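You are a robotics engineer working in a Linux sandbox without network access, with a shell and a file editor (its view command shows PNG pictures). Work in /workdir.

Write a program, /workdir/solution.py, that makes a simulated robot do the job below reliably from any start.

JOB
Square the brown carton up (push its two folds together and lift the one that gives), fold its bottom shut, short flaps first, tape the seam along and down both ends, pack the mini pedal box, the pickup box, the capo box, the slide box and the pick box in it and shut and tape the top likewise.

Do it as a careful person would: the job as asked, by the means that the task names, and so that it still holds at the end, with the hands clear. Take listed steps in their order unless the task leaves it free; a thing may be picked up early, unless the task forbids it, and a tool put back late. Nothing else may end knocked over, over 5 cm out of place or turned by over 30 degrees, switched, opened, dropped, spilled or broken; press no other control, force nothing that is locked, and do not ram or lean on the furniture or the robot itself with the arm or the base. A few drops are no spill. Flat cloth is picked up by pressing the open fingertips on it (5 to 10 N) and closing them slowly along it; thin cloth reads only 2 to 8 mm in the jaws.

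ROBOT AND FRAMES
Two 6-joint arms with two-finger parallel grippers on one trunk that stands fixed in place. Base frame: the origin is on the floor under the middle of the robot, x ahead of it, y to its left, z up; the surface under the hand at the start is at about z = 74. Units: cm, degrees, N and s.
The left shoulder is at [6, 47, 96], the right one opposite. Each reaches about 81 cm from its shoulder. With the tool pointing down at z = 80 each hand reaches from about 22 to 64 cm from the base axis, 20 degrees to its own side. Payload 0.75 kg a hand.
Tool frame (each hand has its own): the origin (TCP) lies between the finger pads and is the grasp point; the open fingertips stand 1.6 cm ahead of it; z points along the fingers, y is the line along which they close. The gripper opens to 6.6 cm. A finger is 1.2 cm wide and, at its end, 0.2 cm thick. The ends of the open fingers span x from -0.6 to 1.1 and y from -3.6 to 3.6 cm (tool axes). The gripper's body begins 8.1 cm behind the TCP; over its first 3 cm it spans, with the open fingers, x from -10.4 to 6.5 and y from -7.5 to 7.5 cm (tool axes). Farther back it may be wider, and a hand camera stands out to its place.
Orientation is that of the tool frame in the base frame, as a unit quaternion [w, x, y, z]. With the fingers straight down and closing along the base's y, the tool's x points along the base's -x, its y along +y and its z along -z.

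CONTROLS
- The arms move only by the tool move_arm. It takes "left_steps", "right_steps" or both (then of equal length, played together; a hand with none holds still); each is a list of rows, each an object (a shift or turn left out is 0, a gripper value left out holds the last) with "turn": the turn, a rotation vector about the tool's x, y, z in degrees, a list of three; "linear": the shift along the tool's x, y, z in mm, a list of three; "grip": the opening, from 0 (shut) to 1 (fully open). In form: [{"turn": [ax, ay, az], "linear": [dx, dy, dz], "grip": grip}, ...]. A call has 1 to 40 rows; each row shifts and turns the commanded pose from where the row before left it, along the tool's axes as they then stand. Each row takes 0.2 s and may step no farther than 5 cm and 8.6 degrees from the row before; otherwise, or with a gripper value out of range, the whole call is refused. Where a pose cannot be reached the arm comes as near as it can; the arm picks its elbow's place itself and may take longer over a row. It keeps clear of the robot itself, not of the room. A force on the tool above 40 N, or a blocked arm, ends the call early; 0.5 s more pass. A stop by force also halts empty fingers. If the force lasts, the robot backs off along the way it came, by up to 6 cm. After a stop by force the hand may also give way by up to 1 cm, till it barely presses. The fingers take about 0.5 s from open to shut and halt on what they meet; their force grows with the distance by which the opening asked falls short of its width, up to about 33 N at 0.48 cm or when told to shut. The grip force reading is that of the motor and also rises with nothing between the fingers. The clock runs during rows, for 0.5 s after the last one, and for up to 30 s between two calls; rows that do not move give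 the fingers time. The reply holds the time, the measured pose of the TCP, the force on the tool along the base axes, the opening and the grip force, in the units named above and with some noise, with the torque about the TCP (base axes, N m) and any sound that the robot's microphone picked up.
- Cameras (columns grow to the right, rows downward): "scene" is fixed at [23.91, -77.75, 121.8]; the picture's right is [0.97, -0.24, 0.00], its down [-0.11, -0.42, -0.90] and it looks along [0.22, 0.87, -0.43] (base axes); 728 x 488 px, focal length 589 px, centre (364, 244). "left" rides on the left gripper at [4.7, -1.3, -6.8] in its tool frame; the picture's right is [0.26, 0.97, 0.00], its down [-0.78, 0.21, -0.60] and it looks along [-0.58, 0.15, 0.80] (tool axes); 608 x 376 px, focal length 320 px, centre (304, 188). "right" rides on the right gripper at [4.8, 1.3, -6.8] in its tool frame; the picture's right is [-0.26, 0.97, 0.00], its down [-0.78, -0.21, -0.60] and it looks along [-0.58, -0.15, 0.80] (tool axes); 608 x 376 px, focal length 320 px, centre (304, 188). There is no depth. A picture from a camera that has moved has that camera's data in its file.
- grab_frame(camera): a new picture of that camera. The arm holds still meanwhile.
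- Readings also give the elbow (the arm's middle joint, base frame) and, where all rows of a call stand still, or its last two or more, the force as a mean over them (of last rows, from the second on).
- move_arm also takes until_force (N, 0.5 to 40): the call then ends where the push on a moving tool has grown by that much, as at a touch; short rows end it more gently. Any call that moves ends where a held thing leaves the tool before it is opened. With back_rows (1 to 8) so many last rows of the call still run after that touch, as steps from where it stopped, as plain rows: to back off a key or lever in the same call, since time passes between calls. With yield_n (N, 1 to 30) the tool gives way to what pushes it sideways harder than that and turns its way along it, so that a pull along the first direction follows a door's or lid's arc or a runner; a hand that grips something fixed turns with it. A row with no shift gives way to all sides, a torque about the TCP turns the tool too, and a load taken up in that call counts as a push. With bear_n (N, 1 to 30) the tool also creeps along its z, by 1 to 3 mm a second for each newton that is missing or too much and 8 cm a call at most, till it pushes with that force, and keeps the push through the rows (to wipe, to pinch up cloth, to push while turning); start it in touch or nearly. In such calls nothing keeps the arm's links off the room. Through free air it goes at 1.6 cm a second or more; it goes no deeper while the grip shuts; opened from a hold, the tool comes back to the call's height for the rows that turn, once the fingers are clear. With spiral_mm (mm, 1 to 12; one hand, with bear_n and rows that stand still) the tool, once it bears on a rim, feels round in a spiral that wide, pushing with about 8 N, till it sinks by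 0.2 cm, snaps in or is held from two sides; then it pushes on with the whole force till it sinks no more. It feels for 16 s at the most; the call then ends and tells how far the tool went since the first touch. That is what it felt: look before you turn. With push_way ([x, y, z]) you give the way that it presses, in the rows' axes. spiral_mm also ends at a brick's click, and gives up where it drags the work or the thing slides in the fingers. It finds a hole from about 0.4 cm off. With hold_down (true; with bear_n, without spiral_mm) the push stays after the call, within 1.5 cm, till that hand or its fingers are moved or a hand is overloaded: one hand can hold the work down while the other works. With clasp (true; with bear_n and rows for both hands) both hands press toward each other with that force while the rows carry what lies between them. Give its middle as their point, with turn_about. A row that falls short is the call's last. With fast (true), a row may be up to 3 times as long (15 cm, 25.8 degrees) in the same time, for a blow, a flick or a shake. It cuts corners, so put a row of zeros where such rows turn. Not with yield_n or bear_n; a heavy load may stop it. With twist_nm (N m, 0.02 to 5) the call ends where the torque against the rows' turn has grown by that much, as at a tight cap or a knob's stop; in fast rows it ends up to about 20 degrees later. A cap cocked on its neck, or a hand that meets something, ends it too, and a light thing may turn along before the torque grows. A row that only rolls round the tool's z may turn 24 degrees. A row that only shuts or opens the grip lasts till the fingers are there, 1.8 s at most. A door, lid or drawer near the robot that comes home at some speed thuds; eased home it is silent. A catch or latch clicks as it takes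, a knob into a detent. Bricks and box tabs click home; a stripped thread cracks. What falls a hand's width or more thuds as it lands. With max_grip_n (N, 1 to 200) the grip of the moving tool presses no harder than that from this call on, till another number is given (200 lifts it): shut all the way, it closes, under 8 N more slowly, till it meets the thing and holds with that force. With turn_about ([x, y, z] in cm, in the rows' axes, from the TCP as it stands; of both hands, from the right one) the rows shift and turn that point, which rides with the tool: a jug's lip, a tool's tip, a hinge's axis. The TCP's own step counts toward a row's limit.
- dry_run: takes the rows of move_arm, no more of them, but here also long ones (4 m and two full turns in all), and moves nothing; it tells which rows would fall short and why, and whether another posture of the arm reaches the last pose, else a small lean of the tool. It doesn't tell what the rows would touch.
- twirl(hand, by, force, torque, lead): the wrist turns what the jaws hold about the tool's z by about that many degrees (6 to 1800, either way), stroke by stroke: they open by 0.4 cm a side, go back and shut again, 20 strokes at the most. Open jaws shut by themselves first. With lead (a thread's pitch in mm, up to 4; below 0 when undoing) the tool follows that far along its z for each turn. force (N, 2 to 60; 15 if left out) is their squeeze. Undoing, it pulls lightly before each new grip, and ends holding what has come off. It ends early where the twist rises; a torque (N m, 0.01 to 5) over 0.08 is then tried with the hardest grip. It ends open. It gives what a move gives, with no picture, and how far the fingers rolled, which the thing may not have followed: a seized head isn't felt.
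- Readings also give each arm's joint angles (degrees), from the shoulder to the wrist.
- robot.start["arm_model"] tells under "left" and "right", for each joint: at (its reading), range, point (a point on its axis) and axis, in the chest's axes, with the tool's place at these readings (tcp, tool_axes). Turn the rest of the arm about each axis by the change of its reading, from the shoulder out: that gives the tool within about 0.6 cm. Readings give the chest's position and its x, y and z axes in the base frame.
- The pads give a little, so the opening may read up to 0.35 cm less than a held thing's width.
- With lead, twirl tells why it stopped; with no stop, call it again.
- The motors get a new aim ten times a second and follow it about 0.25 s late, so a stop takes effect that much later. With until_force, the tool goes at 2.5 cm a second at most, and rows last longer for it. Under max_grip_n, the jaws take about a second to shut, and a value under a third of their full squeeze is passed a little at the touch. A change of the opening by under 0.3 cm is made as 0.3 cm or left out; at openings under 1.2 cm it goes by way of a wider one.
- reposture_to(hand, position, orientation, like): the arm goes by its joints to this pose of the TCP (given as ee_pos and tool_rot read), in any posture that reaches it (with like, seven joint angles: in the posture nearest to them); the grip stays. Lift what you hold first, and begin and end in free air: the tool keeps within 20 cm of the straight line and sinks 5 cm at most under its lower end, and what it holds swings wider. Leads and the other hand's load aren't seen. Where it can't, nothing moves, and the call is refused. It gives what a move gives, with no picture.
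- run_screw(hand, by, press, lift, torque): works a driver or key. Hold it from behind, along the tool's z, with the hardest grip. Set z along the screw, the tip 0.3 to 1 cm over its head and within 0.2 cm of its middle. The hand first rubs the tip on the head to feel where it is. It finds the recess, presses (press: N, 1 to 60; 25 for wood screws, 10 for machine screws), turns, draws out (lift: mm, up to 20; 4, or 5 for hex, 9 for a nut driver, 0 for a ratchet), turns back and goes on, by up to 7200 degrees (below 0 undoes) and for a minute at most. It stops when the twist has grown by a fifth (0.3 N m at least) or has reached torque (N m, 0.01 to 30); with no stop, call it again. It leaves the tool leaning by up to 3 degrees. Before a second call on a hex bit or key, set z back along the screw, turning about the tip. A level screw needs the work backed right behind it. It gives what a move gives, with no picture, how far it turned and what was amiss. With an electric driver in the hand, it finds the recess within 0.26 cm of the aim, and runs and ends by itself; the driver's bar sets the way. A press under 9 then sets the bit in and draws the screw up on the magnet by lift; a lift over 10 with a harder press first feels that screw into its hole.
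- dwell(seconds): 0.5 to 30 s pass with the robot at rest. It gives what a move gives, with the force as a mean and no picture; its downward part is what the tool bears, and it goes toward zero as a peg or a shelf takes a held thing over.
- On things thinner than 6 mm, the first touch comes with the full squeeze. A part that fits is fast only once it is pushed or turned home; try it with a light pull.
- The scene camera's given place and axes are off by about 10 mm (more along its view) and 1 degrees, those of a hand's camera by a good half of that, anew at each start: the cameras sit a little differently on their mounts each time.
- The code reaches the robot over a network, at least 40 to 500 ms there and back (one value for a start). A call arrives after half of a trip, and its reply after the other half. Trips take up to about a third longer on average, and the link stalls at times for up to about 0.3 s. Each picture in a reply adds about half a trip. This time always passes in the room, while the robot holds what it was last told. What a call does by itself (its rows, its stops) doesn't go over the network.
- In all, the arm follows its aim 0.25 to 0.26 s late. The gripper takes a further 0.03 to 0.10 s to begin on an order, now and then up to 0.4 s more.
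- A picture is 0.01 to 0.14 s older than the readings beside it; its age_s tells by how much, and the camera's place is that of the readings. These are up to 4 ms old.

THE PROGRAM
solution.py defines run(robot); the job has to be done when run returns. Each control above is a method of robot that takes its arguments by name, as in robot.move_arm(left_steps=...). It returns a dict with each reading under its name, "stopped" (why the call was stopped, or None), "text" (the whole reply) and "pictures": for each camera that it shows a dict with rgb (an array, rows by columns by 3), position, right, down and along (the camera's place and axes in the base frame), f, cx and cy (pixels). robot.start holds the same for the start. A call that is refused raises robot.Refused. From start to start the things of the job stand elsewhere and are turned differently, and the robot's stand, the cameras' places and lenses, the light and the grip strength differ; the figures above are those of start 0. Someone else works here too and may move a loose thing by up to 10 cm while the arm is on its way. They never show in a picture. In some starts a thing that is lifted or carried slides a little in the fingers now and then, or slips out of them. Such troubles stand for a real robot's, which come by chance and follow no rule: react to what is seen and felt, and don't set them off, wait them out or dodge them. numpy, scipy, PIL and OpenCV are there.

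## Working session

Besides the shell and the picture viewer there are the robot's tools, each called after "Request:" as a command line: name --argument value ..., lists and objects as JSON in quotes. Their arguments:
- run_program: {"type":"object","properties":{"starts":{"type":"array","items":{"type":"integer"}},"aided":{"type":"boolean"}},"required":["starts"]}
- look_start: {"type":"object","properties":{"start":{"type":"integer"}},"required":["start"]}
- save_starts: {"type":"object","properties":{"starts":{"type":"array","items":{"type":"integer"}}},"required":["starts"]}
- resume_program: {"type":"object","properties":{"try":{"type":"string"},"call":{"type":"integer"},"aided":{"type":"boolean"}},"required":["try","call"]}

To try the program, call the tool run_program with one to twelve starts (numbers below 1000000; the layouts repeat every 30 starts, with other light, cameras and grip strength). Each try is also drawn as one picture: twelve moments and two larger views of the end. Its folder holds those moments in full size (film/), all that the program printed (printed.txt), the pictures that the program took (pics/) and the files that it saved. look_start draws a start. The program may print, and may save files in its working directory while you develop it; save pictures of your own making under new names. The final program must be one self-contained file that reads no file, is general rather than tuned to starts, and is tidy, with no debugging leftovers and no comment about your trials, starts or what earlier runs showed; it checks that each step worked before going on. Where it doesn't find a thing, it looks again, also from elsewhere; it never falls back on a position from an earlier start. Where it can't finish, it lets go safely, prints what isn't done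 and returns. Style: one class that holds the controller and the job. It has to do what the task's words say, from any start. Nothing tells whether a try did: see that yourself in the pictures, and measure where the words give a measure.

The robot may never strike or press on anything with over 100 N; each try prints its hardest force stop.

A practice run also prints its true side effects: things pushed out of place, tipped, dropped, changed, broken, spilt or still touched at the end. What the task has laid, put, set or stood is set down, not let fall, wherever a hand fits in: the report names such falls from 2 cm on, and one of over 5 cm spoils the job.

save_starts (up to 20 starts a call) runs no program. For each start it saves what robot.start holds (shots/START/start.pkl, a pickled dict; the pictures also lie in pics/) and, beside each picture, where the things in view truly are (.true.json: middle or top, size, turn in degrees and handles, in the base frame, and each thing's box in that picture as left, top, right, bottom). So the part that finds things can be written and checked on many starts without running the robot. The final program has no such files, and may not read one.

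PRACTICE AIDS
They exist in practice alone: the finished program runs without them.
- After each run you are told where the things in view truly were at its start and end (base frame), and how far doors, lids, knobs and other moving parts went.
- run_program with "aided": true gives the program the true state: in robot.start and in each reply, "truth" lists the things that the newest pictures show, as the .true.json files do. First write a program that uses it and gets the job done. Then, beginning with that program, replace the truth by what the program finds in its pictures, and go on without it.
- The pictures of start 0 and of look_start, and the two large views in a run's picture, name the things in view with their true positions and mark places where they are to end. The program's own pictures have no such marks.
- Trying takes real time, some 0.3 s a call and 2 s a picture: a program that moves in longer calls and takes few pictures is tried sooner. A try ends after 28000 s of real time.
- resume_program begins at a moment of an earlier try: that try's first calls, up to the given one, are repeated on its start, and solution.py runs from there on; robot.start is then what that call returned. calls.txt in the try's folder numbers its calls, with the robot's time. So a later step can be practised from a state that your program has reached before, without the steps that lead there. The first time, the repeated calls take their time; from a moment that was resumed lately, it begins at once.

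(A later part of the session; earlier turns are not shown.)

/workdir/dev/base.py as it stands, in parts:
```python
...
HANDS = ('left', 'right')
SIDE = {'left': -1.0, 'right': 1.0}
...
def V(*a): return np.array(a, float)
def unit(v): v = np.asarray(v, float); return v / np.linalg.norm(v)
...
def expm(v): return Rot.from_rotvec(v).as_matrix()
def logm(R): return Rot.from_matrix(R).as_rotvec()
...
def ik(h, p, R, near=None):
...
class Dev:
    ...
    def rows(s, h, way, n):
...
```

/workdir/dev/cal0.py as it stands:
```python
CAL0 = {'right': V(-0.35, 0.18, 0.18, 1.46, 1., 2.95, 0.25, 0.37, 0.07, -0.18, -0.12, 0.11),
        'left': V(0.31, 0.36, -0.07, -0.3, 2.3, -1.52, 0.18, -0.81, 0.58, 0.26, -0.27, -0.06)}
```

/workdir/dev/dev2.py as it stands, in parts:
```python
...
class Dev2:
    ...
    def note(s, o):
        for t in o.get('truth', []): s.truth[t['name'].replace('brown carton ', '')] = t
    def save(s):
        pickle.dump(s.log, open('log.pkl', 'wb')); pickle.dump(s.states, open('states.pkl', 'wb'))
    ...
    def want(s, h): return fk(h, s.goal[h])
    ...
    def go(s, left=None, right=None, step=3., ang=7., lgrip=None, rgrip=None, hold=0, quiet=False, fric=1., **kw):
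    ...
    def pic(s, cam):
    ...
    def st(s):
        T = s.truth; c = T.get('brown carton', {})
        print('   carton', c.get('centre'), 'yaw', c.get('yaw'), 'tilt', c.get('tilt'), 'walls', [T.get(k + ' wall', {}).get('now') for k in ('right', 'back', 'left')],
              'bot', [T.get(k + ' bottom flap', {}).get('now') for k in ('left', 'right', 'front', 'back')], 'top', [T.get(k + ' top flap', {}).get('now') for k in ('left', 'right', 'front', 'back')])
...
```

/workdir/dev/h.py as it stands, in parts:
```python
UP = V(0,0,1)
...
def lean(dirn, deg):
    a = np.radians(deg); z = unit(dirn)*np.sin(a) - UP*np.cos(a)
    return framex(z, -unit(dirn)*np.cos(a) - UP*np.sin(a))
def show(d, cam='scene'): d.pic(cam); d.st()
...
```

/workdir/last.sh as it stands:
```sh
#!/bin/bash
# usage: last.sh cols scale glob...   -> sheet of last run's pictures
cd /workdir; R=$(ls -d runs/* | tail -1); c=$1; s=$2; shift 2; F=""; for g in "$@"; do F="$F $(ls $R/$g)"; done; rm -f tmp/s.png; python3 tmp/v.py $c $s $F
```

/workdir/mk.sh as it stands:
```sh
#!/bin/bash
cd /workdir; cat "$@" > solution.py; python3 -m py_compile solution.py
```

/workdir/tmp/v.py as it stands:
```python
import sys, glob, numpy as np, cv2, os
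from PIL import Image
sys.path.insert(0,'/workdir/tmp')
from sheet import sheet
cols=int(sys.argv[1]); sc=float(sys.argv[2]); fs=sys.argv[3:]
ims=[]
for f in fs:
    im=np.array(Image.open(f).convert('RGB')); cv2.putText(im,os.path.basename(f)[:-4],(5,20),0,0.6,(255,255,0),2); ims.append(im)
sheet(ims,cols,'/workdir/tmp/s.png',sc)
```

Request:
resume_program --try "010_start0" --call 10 --aided true

```text
start 0: the program ran to its end; ended at 33 s after 14 calls; force stops 0; side effects: order gun is still touched; picture: runs/011_start0/film.png
truly, at the start (base frame, cm): brown carton middle [43.8, -6.6, 74.2], turned -98.0 degrees; mini pedal box middle [48.1, 26.8, 76.6], turned -7.0 degrees; brown carton inside top [39.4, -6.0, 82.3], turned -98.0 degrees; pickup box middle [62.0, 25.0, 76.0], turned -7.0 degrees; capo box middle [44.0, 18.0, 75.6], turned -9.0 degrees; slide box middle [54.7, 16.7, 76.0], turned -9.0 degrees; pick box middle [64.4, 15.5, 75.4], turned -6.0 degrees; brown carton front bottom flap middle [34.8, -5.3, 74.2], turned to 0.0 degrees (shut 90.0, open 0.0); brown carton left bottom flap middle [35.6, -2.4, 74.8], turned to 0.0 degrees (shut 90.0, open 0.0); brown carton back bottom flap middle [32.5, -21.2, 75.1], turned to 0.0 degrees (shut 90.0, open 0.0); brown carton left wall middle [44.2, -3.7, 74.8], turned to 2.0 degrees (shut 90.0, open 0.0); brown carton back wall middle [41.5, -22.5, 75.1], turned to 178.0 degrees (shut 90.0, open 0.0); brown carton right bottom flap middle [32.4, -24.2, 74.5], turned to -0.0 degrees (shut 90.0, open 0.0); brown carton right wall middle [41.1, -25.5, 74.5], turned to 2.0 degrees (shut 90.0, open 0.0); brown carton left top flap middle [52.9, -4.9, 74.8], turned to 0.0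 degrees (shut 90.0, open 0.0); brown carton front top flap middle [52.9, -8.0, 74.2], turned to 0.0 degrees (shut 90.0, open 0.0)
truly, at the end (base frame, cm): brown carton middle [43.8, -6.6, 74.2], turned -98.0 degrees; mini pedal box middle [48.1, 26.8, 76.6], turned -7.0 degrees; pickup box middle [62.0, 25.0, 76.0], turned -7.0 degrees; capo box middle [44.0, 18.0, 75.6], turned -9.0 degrees; slide box middle [54.7, 16.7, 76.0], turned -9.0 degrees; pick box middle [64.4, 15.5, 75.4], turned -6.0 degrees; red tape gun middle [37.8, -13.3, 96.1], turned -64.0 degrees; brown carton front bottom flap middle [34.8, -5.3, 74.2], turned to 0.0 degrees (shut 90.0, open 0.0); brown carton left bottom flap middle [35.6, -2.4, 74.8], turned to 0.0 degrees (shut 90.0, open 0.0); brown carton left wall middle [44.2, -3.7, 74.8], turned to 2.0 degrees (shut 90.0, open 0.0); brown carton back bottom flap middle [32.5, -21.2, 75.1], turned to 0.0 degrees (shut 90.0, open 0.0); brown carton back wall middle [41.5, -22.5, 75.1], turned to 178.0 degrees (shut 90.0, open 0.0); brown carton right bottom flap middle [32.4, -24.2, 74.5], turned to 0.0 degrees (shut 90.0, open 0.0); brown carton right wall middle [41.1, -25.5, 74.5], turned to 2.0 degrees (shut 90.0, open 0.0); brown carton left top flap middle [52.9, -4.9, 74.8], turned to 0.0 degrees (shut 90.0, open 0.0); brown carton front top flap middle [52.9, -8.0, 74.2], turned to 0.0 degrees (shut 90.0, open 0.0)
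truly, parts that move: brown carton front bottom flap turns from 90 (shut) to 0 (open) degrees: 0 at the start, 0 to 0 on the way, 0 at the end; brown carton left bottom flap turns from 90 (shut) to 0 (open) degrees: 0 at the start, 0 to 0 on the way, 0 at the end; brown carton back bottom flap turns from 90 (shut) to 0 (open) degrees: 0 at the start, 0 to 0 on the way, 0 at the end; brown carton left wall turns from 90 (shut) to 0 (open) degrees: 2 at the start, 2 to 2 on the way, 2 at the end; brown carton back wall turns from 90 (shut) to 0 (open) degrees: 178 at the start, 178 to 178 on the way, 178 at the end; brown carton right bottom flap turns from 90 (shut) to 0 (open) degrees: -0 at the start, -0 to -0 on the way, 0 at the end; brown carton right wall turns from 90 (shut) to 0 (open) degrees: 2 at the start, 2 to 2 on the way, 2 at the end; brown carton left top flap turns from 90 (shut) to 0 (open) degrees: 0 at the start, 0 to 0 on the way, 0 at the end
resumed from /workdir/runs/010_start0/states.pkl 10
   inhand [-5.1 -2.   0.3] phi 40.8 wy 1.6 roller [ 48.7 -23.7  88.5]
#12 l [ 30.  28. 102.] err [0.1 0.  0.3] rot [-0.3 -0.3  0.3] F [ 8 -6  4] w 6.59 q [-38 -10 108   0  79 -37]
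#13 r [ 43.9 -23.9  99. ] err [-0.  -0.1 -0.1] rot [ 0.9  0.6 -0.8] F [-7 -8 -4] w 2.16 q [ 41  -4 124 116 -25  51]
   inhand [-5.2 -2.1  0.3] phi 41.3 wy 1.7 roller [ 46.  -26.9  79.8]
   carton [43.8, -6.6, 74.2] yaw -98.0 tilt 0 walls [2.0, 178.0, 2.0] bot [None, -0.0, None, 0.0] top [None, -0.0, 0.0, 0.0]
    []
#15 r [ 43.9 -23.9  95.5] err [-0.1  0.1 -0.1] rot [ 1.1  0.7 -0.6] F [1 2 2] w 2.16 q [ 41   0 127  99 -22  69]
   inhand [-5.  -2.2  0.3] phi 41.2 wy 1.7 roller [ 45.8 -26.6  76.4]
   carton [43.8, -6.7, 74.5] yaw -98.0 tilt 2 walls [2.0, 178.0, 2.0] bot [None, -0.0, None, 0.0] top [None, -0.0, 0.0, 0.0]
    []
#17 r [ 43.9 -23.9  94.2] err [0.1 0.3 1.1] rot [ 1.  -0.9  0.1] F [-1  1 10] w 2.17 q [ 41   0 128  92 -22  75]
   inhand [-5.1 -2.1  0.3] phi 40.2 wy 1.6 roller [ 46.3 -26.6  76.3]
   carton [43.8, -6.7, 74.6] yaw -98.0 tilt 2 walls [2.0, 178.0, 2.0] bot [None, -0.0, None, 0.0] top [None, 0.0, 0.0, 0.3]
    []
#19 r [ 41.9 -20.5  94.2] err [ 0.3 -0.   1.1] rot [ 0.1 -1.4  0.2] F [-4 -9  5] w 2.17 q [ 48   2 126  96 -28  75]
   inhand [-5.1 -2.1  0.3] phi 40.7 wy 1.8 roller [ 44.8 -23.6  76.4]
   carton [43.8, -6.7, 74.6] yaw -98.0 tilt 2 walls [2.0, 178.0, 2.0] bot [None, -0.0, None, 0.0] top [None, 0.0, 0.0, 0.3]
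    []
#21 r [ 38.  -13.5  94.2] err [ 0.4 -0.   1.2] rot [-0.4 -1.7  0.7] F [-2 -8  6] w 2.17 q [ 61   7 118 103 -39  75]
   inhand [-5.1 -2.2  0.3] phi 40.3 wy 1.9 roller [ 41.1 -16.9  76.6]
   carton [43.8, -6.7, 74.3] yaw -98.0 tilt 1 walls [2.0, 178.0, 2.0] bot [0.0, 0.0, 0.0, 0.0] top [None, 0.0, 0.0, 0.3]
    []
#23 r [ 36.  -10.1 101. ] err [-0.1 -0.1 -0.8] rot [-0.2  0.6 -0.5] F [  1   1 -12] w 2.17 q [ 67   6 108 119 -48  61]
   inhand [-5.1 -2.1  0.3] phi 40.1 wy 1.8 roller [ 37.5 -13.5  81.2]
   carton [43.8, -6.6, 74.2] yaw -98.0 tilt 0 walls [2.0, 178.0, 2.0] bot [0.0, 0.0, 0.0, 0.0] top [0.0, 0.0, 0.0, 0.3]
    []
```

```bash
cd /workdir; ./last.sh 2 0.9 'p018s.png' 'p020s.png' 'p022s.png' 'p024s.png'
```

```text
(no output)
```

View /workdir/tmp/s.png

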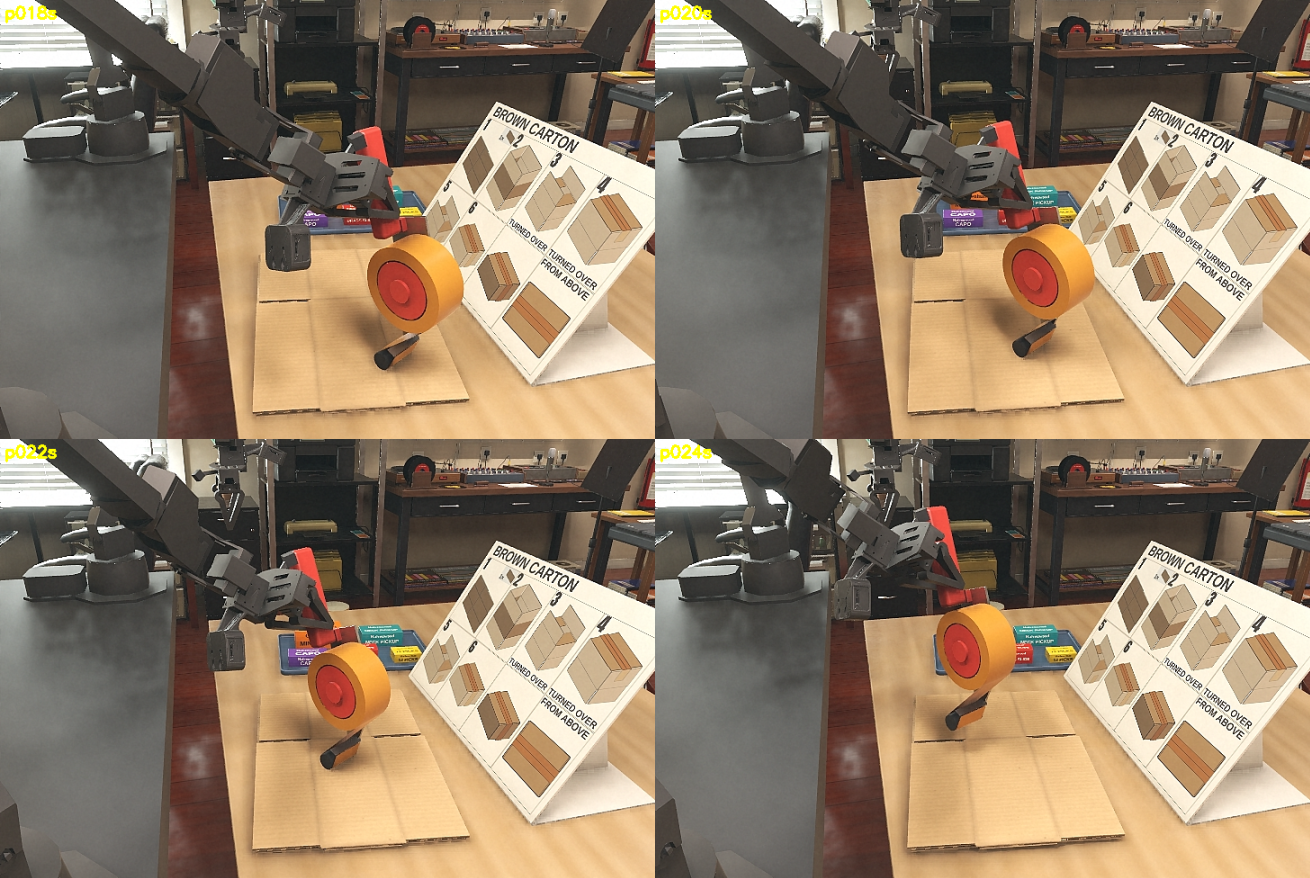

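```bash
cd /workdir; python3 -c "
from PIL import Image
import numpy as np
a=Image.open('runs/011_start0/p018s.png').crop((380,320,500,420)).resize((720,600),Image.LANCZOS)
b=Image.open('runs/010_start0/p014l.png').crop((280,190,420,376)).resize((452,600),Image.LANCZOS)
Image.fromarray(np.hstack([np.array(a),np.array(b)])).save('tmp/s.png')"; ls runs/011_start0/film; ls runs/00[3-6]*/pics | head -80 | tr '\n' ' '
```

```text
00_0s.png
01_5s.png
02_11s.png
03_20s.png
04_20s.png
05_22s.png
06_24s.png
07_26s.png
08_28s.png
09_30s.png
10_33s.png
11_33s.png
runs/003_start20/pics: 000_left.json 000_left.png 000_right.json 000_right.png 000_scene.json 000_scene.png  runs/004_start0/pics: 000_left.json 000_left.png 000_right.json 000_right.png 000_scene.json 000_scene.png 002_right.json 002_right.png 004_right.json 004_right.png 007_right.json 007_right.png 009_right.json 009_right.png 012_right.json 012_right.png 014_right.json 014_right.png 016_right.json 016_right.png  runs/005_start0/pics: 000_left.json 000_left.png 000_right.json 000_right.png 000_scene.json 000_scene.png 003_right.json 003_right.png 006_right.json 006_right.png 008_right.json 008_right.png 011_right.json 011_right.png 013_right.json 013_right.png 016_right.json 016_right.png 018_right.json 018_right.png 020_right.json 020_right.png 023_right.json 023_right.png 025_right.json 025_right.png 028_right.json 028_right.png 030_right.json 030_right.png 033_right.json 033_right.png 035_right.json 035_right.png 038_right.json 038_right.png 040_right.json 040_right.png 042_right.json 042_right.png 045_right.json 045_right.png 047_right.json 047_right.png 050_right.json 050_right.png 052_right.json 052_right.png 055_right.json 
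```

View /workdir/tmp/s.png

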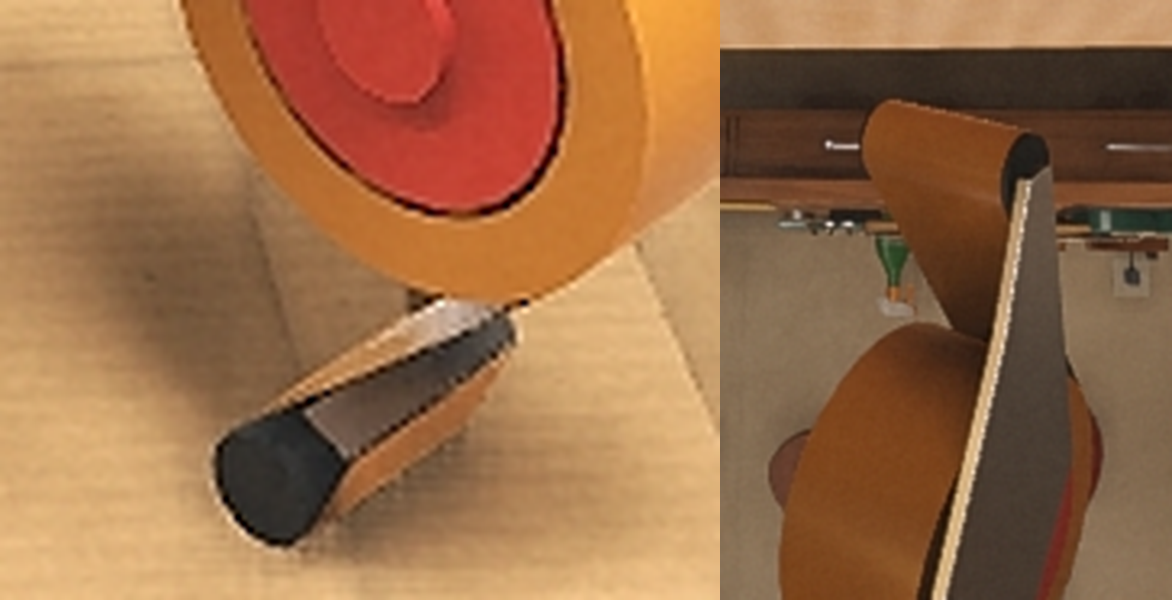

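```bash
cd /workdir; ls tmp; python3 - <<'EOF'
import json,glob,pickle,numpy as np
for s in range(30):
    T={}
    for f in glob.glob(f'shots/{s}/pics/*.true.json'):
        for t in json.load(open(f))['things']: T[t['name']]=t
    g=lambda n:(tuple(T[n]['centre'][:2]),T[n].get('yaw')) if n in T else None
    print(s,'C',g('brown carton'),'G',g('red tape gun'),'T',g('blue order tray'),'L',g('carton leaflet'), 'bx', [tuple(int(x) for x in T[n]['centre'][:2]) for n in T if n.endswith('box')])
EOF
```

```text
a1.py
a2.py
a3.py
a4.py
a5.py
a6.py
rect.py
s.png
sheet.py
v.py
0 C ((43.8, -6.6), -98.0) G None T None L None bx [(48, 26), (62, 25), (44, 18), (54, 16), (64, 15)]
1 C None G None T None L None bx [(52, 34), (66, 30), (47, 25), (58, 23), (67, 20)]
2 C ((40.0, -14.0), -90.0) G None T ((47.9, 23.8), -128.0) L None bx [(45, 31), (56, 23), (37, 26), (45, 19), (53, 13)]
3 C ((46.4, -13.6), -95.0) G None T ((49.8, 25.5), 91.0) L None bx [(57, 21), (43, 20), (59, 30), (49, 30), (39, 29)]
4 C None G None T None L None bx [(53, 16), (52, 30), (63, 14), (62, 25), (61, 35)]
5 C None G None T None L None bx [(35, 27), (48, 30), (34, 18), (44, 20), (54, 22)]
6 C ((39.5, -16.4), -109.0) G None T ((43.7, 17.6), 100.0) L None bx [(51, 14), (37, 11), (52, 24), (42, 22), (32, 20)]
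7 C ((42.1, -12.0), -101.0) G None T ((46.5, 21.1), -101.0) L None bx [(40, 27), (54, 24), (35, 18), (46, 16), (55, 14)]
8 C None G None T ((38.6, 32.1), -14.0) L None bx [(32, 26), (35, 39), (40, 21), (43, 31), (45, 41)]
9 C ((40.0, -14.0), -90.0) G None T ((43.0, 20.6), -16.0) L None bx [(36, 14), (40, 28), (44, 9), (47, 19), (50, 29)]
10 C ((38.6, -4.2), -89.0) G None T ((37.2, 25.5), 175.0) L None bx [(42, 32), (41, 18), (33, 36), (32, 25), (31, 15)]
11 C ((40.0, -9.0), -90.0) G None T ((49.7, 29.6), 78.0) L None bx [(55, 23), (42, 26), (60, 31), (50, 34), (40, 36)]
12 C ((42.4, -23.2), -91.0) G None T ((47.2, 13.2), 156.0) L None bx [(54, 17), (48, 5), (47, 24), (42, 14), (38, 5)]
13 C ((35.0, -14.0), -90.0) G None T ((48.1, 27.6), -18.0) L None bx [(41, 22), (45, 35), (49, 16), (52, 26), (55, 36)]
14 C ((45.0, -19.0), -90.0) G None T ((56.5, 22.6), 136.0) L None bx [(64, 24), (55, 14), (60, 33), (52, 25), (45, 18)]
15 C None G None T ((41.4, 30.1), -14.0) L None bx [(35, 24), (38, 37), (43, 19), (46, 29), (48, 39)]
16 C None G None T None L ((61.7, -17.2), -90.0) bx [(35, 25), (49, 22), (31, 16), (41, 14), (51, 12)]
17 C None G None T ((51.4, 29.5), 132.0) L None bx [(59, 30), (49, 21), (55, 39), (47, 32), (40, 26)]
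18 C None G None T None L None bx [(41, -1), (33, 10), (50, 1), (44, 10), (38, 18)]
19 C ((39.0, -16.0), -82.0) G None T ((51.7, 26.2), -150.0) L None bx [(52, 34), (59, 22), (42, 32), (48, 23), (53, 14)]
20 C ((36.5, -13.8), -88.0) G None T None L None bx [(37, 13), (35, 27), (47, 11), (45, 22), (44, 32)]
21 C None G None T ((45.1, 28.1), 64.0) L ((61.7, -10.8), -88.0) bx [(49, 20), (37, 26), (56, 27), (46, 32), (37, 36)]
22 C ((38.9, -19.7), -106.0) G None T None L ((66.5, -32.4), -91.0) bx [(61, 15), (53, 4), (55, 23), (49, 14), (43, 6)]
23 C ((35.0, -14.0), -90.0) G None T ((39.6, 24.0), 59.0) L None bx [(43, 16), (31, 23), (50, 22), (41, 28), (33, 33)]
24 C ((35.8, -1.5), -91.0) G None T None L None bx [(40, 35), (40, 21), (31, 38), (30, 27), (30, 17)]
25 C ((40.0, -14.0), -90.0) G None T ((38.8, 25.2), -29.0) L None bx [(31, 21), (38, 33), (37, 14), (43, 23), (47, 32)]
26 C None G None T None L None bx [(48, 33), (62, 28), (42, 25), (53, 21), (62, 18)]
27 C None G None T ((43.6, 24.7), 27.0) L None bx [(42, 16), (36, 28), (52, 17), (47, 27), (43, 36)]
28 C ((40.0, -19.0), -90.0) G None T ((41.4, 19.1), 126.0) L None bx [(49, 19), (38, 11), (47, 28), (38, 22), (30, 16)]
29 C ((40.0, -9.0), -90.0) G None T ((49.3, 31.4), 124.0) L None bx [(57, 31), (46, 23), (55, 40), (46, 34), (38, 29)]
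```

```bash
cd /workdir; cat >> dev/h.py <<'EOF'
def carton(d):
    """centre of the tube, u (front wall's length), v (toward the top flaps), w (along the end walls), from truth"""
    T = d.truth; now = {t['name'].replace('brown carton ', ''): t for t in d.last_truth}
    v = -unit(np.mean([now[k + ' wall']['axis'] for k in ('left', 'right', 'back') if k + ' wall' in now], 0))
    u = unit(np.mean([np.array(now[k]['axis']) * s for k, s in (('front bottom flap', -1), ('front top flap', 1), ('back bottom flap', 1), ('back top flap', -1)) if k in now], 0))
    n = np.cross(u, v); k = [k for k in ('right wall', 'left wall') if k in now][0]; a = np.radians(now[k]['now']); w = u*np.cos(a) + n*np.sin(a)
    c = np.array(now[k]['centre']) + u * (10.8 if k == 'left wall' else -10.8)
    return c, u, v, w
EOF
sed -i "s/        for t in o.get('truth', \[\]): s.truth\[t\['name'\].replace('brown carton ', '')\] = t/        if o.get('truth'): s.last_truth = o['truth']\n&/" dev/dev2.py
cat > dev/e8.py <<'EOF'
def exp(d):
    d.pic('scene'); c, u, v, w = carton(d); print(c, u, v, w)
    d.go(left=(d.want('left')[0] - v*6 + UP*6, d.want('left')[1]), right=(d.want('right')[0] + UP*10, d.want('right')[1]))
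    d.pic('scene'); c, u, v, w = carton(d); print(c, u, v, w); d.st()
    R0 = lean(v, 50); Rw = np.c_[np.cross(v, w), v, w] @ np.c_[u, v, UP].T
    R = Rw @ R0
    P = {h: c + u*10.8*SIDE[h] - v*10.2 for h in HANDS}
    d.go(**{h: (P[h] - R[:,2]*9, R) for h in HANDS}, lgrip=0.6, rgrip=0.6)
    d.go(**{h: (P[h], R) for h in HANDS}, step=1.5); show(d)
    d.go(lgrip=0, rgrip=0, hold=4); show(d)
    def hands(c, M): return {h: (c + M @ (u*10.8*SIDE[h] - v*10.2), M @ R0) for h in HANDS}
    d.go(**hands(c + UP*3, np.eye(3)), step=1); show(d)
    way = [hands(c + (V(40,-8,90) - c)*f + UP*5*np.sin(np.pi*f)+UP*3*(1-f), expm(-u*np.pi/2*f)) for f in np.linspace(0,1,13)[1:]]
    d.go(**{h: [x[h] for x in way] for h in HANDS}); show(d)
    d.go(**hands(V(40,-8,87.0), expm(-u*np.pi/2)), step=1); show(d)
    d.go(lgrip=0.4, rgrip=0.4, hold=3)
    d.go(**{h: (d.want(h)[0] + UP*8, d.want(h)[1]) for h in HANDS}); show(d)
EOF
./mk.sh dev/base.py dev/cal0.py dev/dev2.py dev/h.py dev/e8.py
```

```text
(no output)
```

Request:
resume_program --try "009_start0" --call 45 --aided true

```text
start 0: the program ran to its end; ended at 91 s after 10 calls; force stops 0; side effects: order carton back bottom is still touched; picture: runs/012_start0/film.png
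truly, at the start (base frame, cm): brown carton middle [43.8, -6.6, 74.2], turned -98.0 degrees; mini pedal box middle [48.1, 26.8, 76.6], turned -7.0 degrees; brown carton inside top [39.4, -6.0, 82.3], turned -98.0 degrees; pickup box middle [62.0, 25.0, 76.0], turned -7.0 degrees; capo box middle [44.0, 18.0, 75.6], turned -9.0 degrees; slide box middle [54.7, 16.7, 76.0], turned -9.0 degrees; pick box middle [64.4, 15.5, 75.4], turned -6.0 degrees; brown carton front bottom flap middle [34.8, -5.3, 74.2], turned to 0.0 degrees (shut 90.0, open 0.0); brown carton left bottom flap middle [35.6, -2.4, 74.8], turned to 0.0 degrees (shut 90.0, open 0.0); brown carton back bottom flap middle [32.5, -21.2, 75.1], turned to 0.0 degrees (shut 90.0, open 0.0); brown carton left wall middle [44.2, -3.7, 74.8], turned to 2.0 degrees (shut 90.0, open 0.0); brown carton back wall middle [41.5, -22.5, 75.1], turned to 178.0 degrees (shut 90.0, open 0.0); brown carton right bottom flap middle [32.4, -24.2, 74.5], turned to -0.0 degrees (shut 90.0, open 0.0); brown carton right wall middle [41.1, -25.5, 74.5], turned to 2.0 degrees (shut 90.0, open 0.0); brown carton left top flap middle [52.9, -4.9, 74.8], turned to 0.0 degrees (shut 90.0, open 0.0); brown carton front top flap middle [52.9, -8.0, 74.2], turned to 0.0 degrees (shut 90.0, open 0.0)
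truly, at the end (base frame, cm): brown carton middle [48.3, 0.7, 74.2], turned -97.0 degrees; brown carton inside top [43.9, 1.2, 82.4], turned -97.0 degrees; brown carton front bottom flap middle [39.3, 1.8, 74.2], turned to 0.5 degrees (shut 90.0, open 0.0); brown carton right bottom flap middle [38.1, -9.9, 82.3], turned to 0.6 degrees (shut 90.0, open 0.0); brown carton right wall middle [46.8, -11.1, 82.4], turned to 85.4 degrees (shut 90.0, open 0.0); brown carton left bottom flap middle [40.9, 12.2, 82.3], turned to 0.1 degrees (shut 90.0, open 0.0); brown carton back bottom flap middle [39.0, 0.6, 90.1], turned to 5.3 degrees (shut 90.0, open 0.0); brown carton right top flap middle [55.5, -12.2, 82.4], turned to -0.0 degrees (shut 90.0, open 0.0); brown carton left wall middle [49.6, 11.1, 82.4], turned to 85.4 degrees (shut 90.0, open 0.0); brown carton back wall middle [48.1, -0.6, 90.5], turned to 94.6 degrees (shut 90.0, open 0.0); brown carton front top flap middle [57.4, -0.5, 74.2], turned to -0.6 degrees (shut 90.0, open 0.0); brown carton back top flap middle [57.1, -1.7, 90.6], turned to 0.0 degrees (shut 90.0, open 0.0); brown carton left top flap middle [58.3, 10.0, 82.4], turned to 0.0 degrees (shut 90.0, open 0.0); blue order tray middle [54.7, 21.3, 74.6], turned -97.0 degrees; carton leaflet middle [71.7, -13.4, 87.3], turned -90.0 degrees; red tape gun middle [44.1, -42.9, 76.9], turned -16.0 degrees
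truly, parts that move: brown carton front bottom flap turns from 90 (shut) to 0 (open) degrees: 0 at the start, -0.1 to 0.5 on the way, 0.5 at the end; brown carton left bottom flap turns from 90 (shut) to 0 (open) degrees: 0 at the start, 0 to 0.1 on the way, 0.1 at the end; brown carton back bottom flap turns from 90 (shut) to 0 (open) degrees: 0 at the start, 0 to 7 on the way, 5.3 at the end; brown carton left wall turns from 90 (shut) to 0 (open) degrees: 2 at the start, 2 to 135 on the way, 85.4 at the end; brown carton back wall turns from 90 (shut) to 0 (open) degrees: 178 at the start, 45 to 178 on the way, 94.6 at the end; brown carton right bottom flap turns from 90 (shut) to 0 (open) degrees: -0 at the start, -0 to 0.6 on the way, 0.6 at the end; brown carton right wall turns from 90 (shut) to 0 (open) degrees: 2 at the start, 2 to 135 on the way, 85.4 at the end; brown carton left top flap turns from 90 (shut) to 0 (open) degrees: 0 at the start, 0 to 0 on the way, 0 at the end
6   50 -104]
    ["left hand out of reach, approached as far as the arm can: row 3 (row 3: the arm would meet the robot's body; short by 0.8 cm and 0.0 degrees)"]
[46.21 -3.01 82.2 ] [-0.14 -0.99  0.  ] [ 0.99 -0.14 -0.  ] [-0.03 -0.19  0.98]
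   carton [46.5, -1.1, 74.2] yaw -98.0 tilt 0 walls [78.8, 101.2, 78.8] bot [0.1, -0.0, -0.1, 0.0] top [None, -0.0, 0.1, 0.0]
#49 l [30.6  9.  87.9] err [-0.4 -5.6 -6.6] rot [-5.   1.1 -0.5] F [  2 -10  -8] w 4.0 q [ -78   38   99 -111  -55   66]
#49 r [ 27.6 -12.4  87.9] err [ 8.4 -5.9  3.5] rot [-6.3 -4.2 48.8] F [2 1 5] w 4.0 q [  44    0  139  174   10 -174]
    ['right hand out of reach, approached as far as the arm can: row 6 (row 6: joint 4, 6 at its end (1 is at the shoulder); short by 0.5 cm and 1.0 degrees)']
#50 l [37.6  9.1 82.2] err [-0.5 -6.9 -5.7] rot [-6.4  1.1 -0.3] F [-6 10  8] w 4.0 q [ -70   48   90 -106  -49   65]
#50 r [ 34.6 -12.3  82.2] err [ 6.  -1.6  2.8] rot [-6.8 -3.1 49.1] F [-6 -7  4] w 3.98 q [  44   19  126  176   16 -176]
   carton [48.3, 0.7, 74.2] yaw -97.0 tilt 0 walls [81.1, 98.9, 81.1] bot [0.1, 0.6, 0.0, 7.0] top [None, -0.0, 0.1, 0.0]
#52 l [37.6  9.1 82.2] err [-0.4 -7.2 -5.7] rot [-6.5  1.  -1. ] F [-3  4  6] w 0.0 q [ -70   48   90 -105  -48   65]
#52 r [ 34.6 -12.3  82.2] err [ 6.  -1.4  2.6] rot [-6.7 -3.2 49.6] F [-7 -6  4] w 0.0 q [  44   20  126  174   16 -175]
   carton [48.3, 0.7, 74.2] yaw -97.0 tilt 0 walls [80.5, 99.5, 80.5] bot [0.1, 0.6, 0.0, 6.6] top [None, -0.0, 0.1, 0.0]
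#54 l [37.6  9.1 85.2] err [-0.5 -6.4 -8.5] rot [ 2.2  0.2 -0.5] F [  3 -12  -6] w 0.0 q [ -70   46   93 -103  -46   61]
#54 r [ 34.6 -12.3  85.2] err [ 5.7 -1.5 -0.7] rot [ 3.7  1.8 49.8] F [-1 -2 -8] w 0.0 q [  44   20  126  174   14 -175]
    ['right hand out of reach, approached as far as the arm can: row 1 (row 1: joint 4, 6 at its end (1 is at the shoulder); short by 1.1 cm and 3.0 degrees)']
   carton [48.3, 0.7, 74.2] yaw -97.0 tilt 0 walls [85.4, 94.6, 85.4] bot [0.1, 0.6, 0.5, 5.3] top [None, -0.0, -0.6, 0.0]
Traceback (most recent call last):
  File "solution.py", line 218, in run
    try: exp(d)
         ~~~^^^
  File "solution.py", line 270, in exp
    d.go(**{h: [x[h] for x in way] for h in HANDS}); show(d)
    ~~~~^^^^^^^^^^^^^^^^^^^^^^^^^^^^^^^^^^^^^^^^^^^
  File "solution.py", line 172, in go
    raise RuntimeError(f'unreachable {h} {p} {None if a is None else np.degrees(a)}')
RuntimeError: unreachable left [37.48  6.2  99.81] [ -53.73   30.4    58.   -176.42  -88.11  134.31]
```

```bash
cd /workdir; cat > dev/e9.py <<'EOF'
def exp(d):
    def probe(h, pts, R):
        p0, R0 = d.cmd[h]; rows = []
        for p in pts:
            rows.append({'linear': [float(x) for x in R0.T @ (p - p0) * 10], 'turn': [float(x) for x in np.degrees(logm(R0.T @ R))]}); p0, R0 = p, R
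        o = d.robot.dry_run(**{h + '_steps': rows})
        return o['text']
    import re
    first = True
    for ln in (50, 0):
      R = lean(V(1,0,0), ln)
      for y in (20, 10, 0, -10):
        for z in (80, 88, 96, 104):
            pts = [V(x, y, z) for x in range(40, 0, -2)]
            t = probe('left', pts, R)
            if first: print(t[:900]); first = False
            m = re.search(r'row (\d+): ([^;]*);', t)
            if m:
                p = pts[int(m.group(1)) - 1]; print(ln, p, 'wrist', (p - R[:,2]*20).round(0), m.group(2)[:40])
            else: print(ln, y, z, t[:100])
EOF
./mk.sh dev/base.py dev/cal0.py dev/dev2.py dev/h.py dev/e9.py
```

```text
(no output)
```

Request:
run_program --starts '[0]' --aided true

```text
start 0: the program ran to its end; ended at 5 s after 32 calls; force stops 0; side effects: none; picture: runs/013_start0/film.png
truly, at the start (base frame, cm): brown carton middle [43.8, -6.6, 74.2], turned -98.0 degrees; mini pedal box middle [48.1, 26.8, 76.6], turned -7.0 degrees; brown carton inside top [39.4, -6.0, 82.3], turned -98.0 degrees; pickup box middle [62.0, 25.0, 76.0], turned -7.0 degrees; capo box middle [44.0, 18.0, 75.6], turned -9.0 degrees; slide box middle [54.7, 16.7, 76.0], turned -9.0 degrees; pick box middle [64.4, 15.5, 75.4], turned -6.0 degrees; brown carton front bottom flap middle [34.8, -5.3, 74.2], turned to 0.0 degrees (shut 90.0, open 0.0); brown carton left bottom flap middle [35.6, -2.4, 74.8], turned to 0.0 degrees (shut 90.0, open 0.0); brown carton back bottom flap middle [32.5, -21.2, 75.1], turned to 0.0 degrees (shut 90.0, open 0.0); brown carton left wall middle [44.2, -3.7, 74.8], turned to 2.0 degrees (shut 90.0, open 0.0); brown carton back wall middle [41.5, -22.5, 75.1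], turned to 178.0 degrees (shut 90.0, open 0.0); brown carton right bottom flap middle [32.4, -24.2, 74.5], turned to -0.0 degrees (shut 90.0, open 0.0); brown carton right wall middle [41.1, -25.5, 74.5], turned to 2.0 degrees (shut 90.0, open 0.0); brown carton left top flap middle [52.9, -4.9, 74.8], turned to 0.0 degrees (shut 90.0, open 0.0); brown carton front top flap middle [52.9, -8.0, 74.2], turned to 0.0 degrees (shut 90.0, open 0.0)
truly, at the end (base frame, cm): brown carton middle [43.8, -6.6, 74.2], turned -98.0 degrees; mini pedal box middle [48.1, 26.8, 76.6], turned -7.0 degrees; brown carton inside top [39.4, -6.0, 82.3], turned -98.0 degrees; pickup box middle [62.0, 25.0, 76.0], turned -7.0 degrees; capo box middle [44.0, 18.0, 75.6], turned -9.0 degrees; slide box middle [54.7, 16.7, 76.0], turned -9.0 degrees; pick box middle [64.4, 15.5, 75.4], turned -6.0 degrees; brown carton front bottom flap middle [34.8, -5.3, 74.2], turned to 0.0 degrees (shut 90.0, open 0.0); brown carton left bottom flap middle [35.6, -2.4, 74.8], turned to 0.0 degrees (shut 90.0, open 0.0); brown carton back bottom flap middle [32.5, -21.2, 75.1], turned to 0.0 degrees (shut 90.0, open 0.0); brown carton left wall middle [44.2, -3.7, 74.8], turned to 2.0 degrees (shut 90.0, open 0.0); brown carton back wall middle [41.5, -22.5, 75.1], turned to 178.0 degrees (shut 90.0, open 0.0); brown carton right bottom flap middle [32.4, -24.2, 74.5], turned to -0.0 degrees (shut 90.0, open 0.0); brown carton right wall middle [41.1, -25.5, 74.5], turned to 2.0 degrees (shut 90.0, open 0.0); brown carton left top flap middle [52.9, -4.9, 74.8], turned to 0.0 degrees (shut 90.0, open 0.0); brown carton front top flap middle [52.9, -8.0, 74.2], turned to 0.0 degrees (shut 90.0, open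 0.0)
truly, parts that move: brown carton front bottom flap turns from 90 (shut) to 0 (open) degrees: 0 at the start, 0 to 0 on the way, 0 at the end; brown carton left bottom flap turns from 90 (shut) to 0 (open) degrees: 0 at the start, 0 to 0 on the way, 0 at the end; brown carton back bottom flap turns from 90 (shut) to 0 (open) degrees: 0 at the start, 0 to 0 on the way, 0 at the end; brown carton left wall turns from 90 (shut) to 0 (open) degrees: 2 at the start, 2 to 2 on the way, 2 at the end; brown carton back wall turns from 90 (shut) to 0 (open) degrees: 178 at the start, 178 to 178 on the way, 178 at the end; brown carton right bottom flap turns from 90 (shut) to 0 (open) degrees: -0 at the start, -0 to -0 on the way, -0 at the end; brown carton right wall turns from 90 (shut) to 0 (open) degrees: 2 at the start, 2 to 2 on the way, 2 at the end; brown carton left top flap turns from 90 (shut) to 0 (open) degrees: 0 at the start, 0 to 0 on the way, 0 at the end
left hand would fall short: row 8, 9, 10, 11, 12, 13, 14, 15, 16, 17, 18, 19, 20 (row 8: the arm would meet the robot's body; short by 2.0 cm and 0.0 degrees; no clear posture reaches the last pose from here)
50 [26. 20. 80.] wrist [11. 20. 93.] the arm would meet the robot's body
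50 20 88 every row is in reach
50 20 96 every row is in reach
50 20 104 every row is in reach
50 [26. 10. 80.] wrist [11. 10. 93.] the arm would meet the robot's body
50 10 88 every row is in reach
50 10 96 every row is in reach
50 10 104 every row is in reach
50 [26.  0. 80.] wrist [11.  0. 93.] the arm would meet the robot's body
50 0 88 every row is in reach
50 0 96 every row is in reach
50 0 104 every row is in reach
50 [ 40. -10.  80.] wrist [ 25. -10.  93.] joint 2 at its end (1 is at the shoulder
50 [ 40. -10.  88.] wrist [ 25. -10. 101.] the arm would meet the other arm
50 [ 40. -10.  96.] wrist [ 25. -10. 109.] the arm would meet the other arm
50 [ 40. -10. 104.] wrist [ 25. -10. 117.] the arm would meet the other arm
0 [18. 20. 80.] wrist [ 18.  20. 100.] the arm would meet the robot's body
0 20 88 every row is in reach
0 20 96 every row is in reach
0 20 104 every row is in reach
0 [18. 10. 80.] wrist [ 18.  10. 100.] the arm would meet the robot's body
0 10 88 every row is in reach
0 10 96 every row is in reach
0 10 104 every row is in reach
0 [18.  0. 80.] wrist [ 18.   0. 100.] the arm would meet the robot's body
0 [36.  0. 88.] wrist [ 36.   0. 108.] the arm would meet the other arm
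0 [40.  0. 96.] wrist [ 40.   0. 116.] the arm is stretched
0 [ 40.   0. 104.] wrist [ 40.   0. 124.] the arm is stretched
0 [ 40. -10.  80.] wrist [ 40. -10. 100.] the arm would meet the other arm
0 [ 40. -10.  88.] wrist [ 40. -10. 108.] the arm is stretched
0 [ 40. -10.  96.] wrist [ 40. -10. 116.] the arm is stretched
0 [ 40. -10. 104.] wrist [ 40. -10. 124.] the arm is stretched
```

```bash
cd /workdir; cat dev/base.py dev/h.py > tmp/lib.py; cat > tmp/k1.py <<'EOF'
exec(open('/workdir/tmp/lib.py').read())
u,v=V(-.14,-.99,0),V(.99,-.14,0); c=V(46.2,-3,82.2); R0=lean(v,50)
def hands(c, M): return {h: (c + M @ (u*10.8*SIDE[h] - v*10.2), M @ R0) for h in HANDS}
for f in np.linspace(0,1,5):
    H=hands(c + (V(40,-8,90) - c)*f + UP*5*np.sin(np.pi*f)+UP*3*(1-f), expm(-u*np.pi/2*f))
    print(f,[ (np.degrees(ik(h,*H[h])).round(0) if ik(h,*H[h]) is not None else None) for h in HANDS])
for f in np.linspace(0,1,5):
    H=hands(c + (V(40,-8,90) - c)*f + UP*5*np.sin(np.pi*f)+UP*3*(1-f), expm(u*np.pi/2*f))
    print(f,H['left'][0],H['left'][1][:,2],[ (np.degrees(ik(h,*H[h])).round(0) if ik(h,*H[h]) is not None else None) for h in HANDS])
EOF
python3 tmp/k1.py
```

```text
0.0 [array([ -65.,   27.,  110.,   78.,   41., -120.]), array([ 70.,  27., 110., -67.,  55., 125.])]
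0.25 [array([-60.,  20.,  91.,  27.,  54., -65.]), array([ 62.,  12., 103., -30.,  59.,  84.])]
0.5 [array([-54.,  30.,  58.,   4.,  88., -46.]), array([50., 12., 86., -4., 79., 59.])]
0.75 [None, array([ 39.,  21.,  70.,  13., 100.,  48.])]
1.0 [None, array([ 30.,  36.,  57.,  27., 118.,  45.])]
0.0 [37.61  9.12 85.2 ] [ 0.76 -0.11 -0.64] [array([ -65.,   27.,  110.,   78.,   41., -120.]), array([ 70.,  27., 110., -67.,  55., 125.])]
0.25 [36.83  7.76 86.03] [ 0.94 -0.13 -0.3 ] [array([ -72.,   35.,  112.,  102.,   61., -146.]), array([ 76.,  34., 115., -86.,  72., 147.])]
0.5 [37.47  6.2  85.39] [ 0.99 -0.14  0.09] [array([ -73.,   50.,  104.,  115.,   84., -157.]), array([ 76.,  47., 114., -97.,  93., 161.])]
0.75 [39.2   4.49 82.91] [ 0.88 -0.12  0.46] [array([ -69.,   70.,   85.,  127.,  103., -158.]), array([  69.,   65.,  105., -108.,  115.,  169.])]
1.0 [41.51  2.69 79.8 ] [ 0.64 -0.09  0.77] [array([ -62.,   94.,   47.,  146.,  111., -147.]), array([  57.,   83.,   87., -125.,  135.,  167.])]
```

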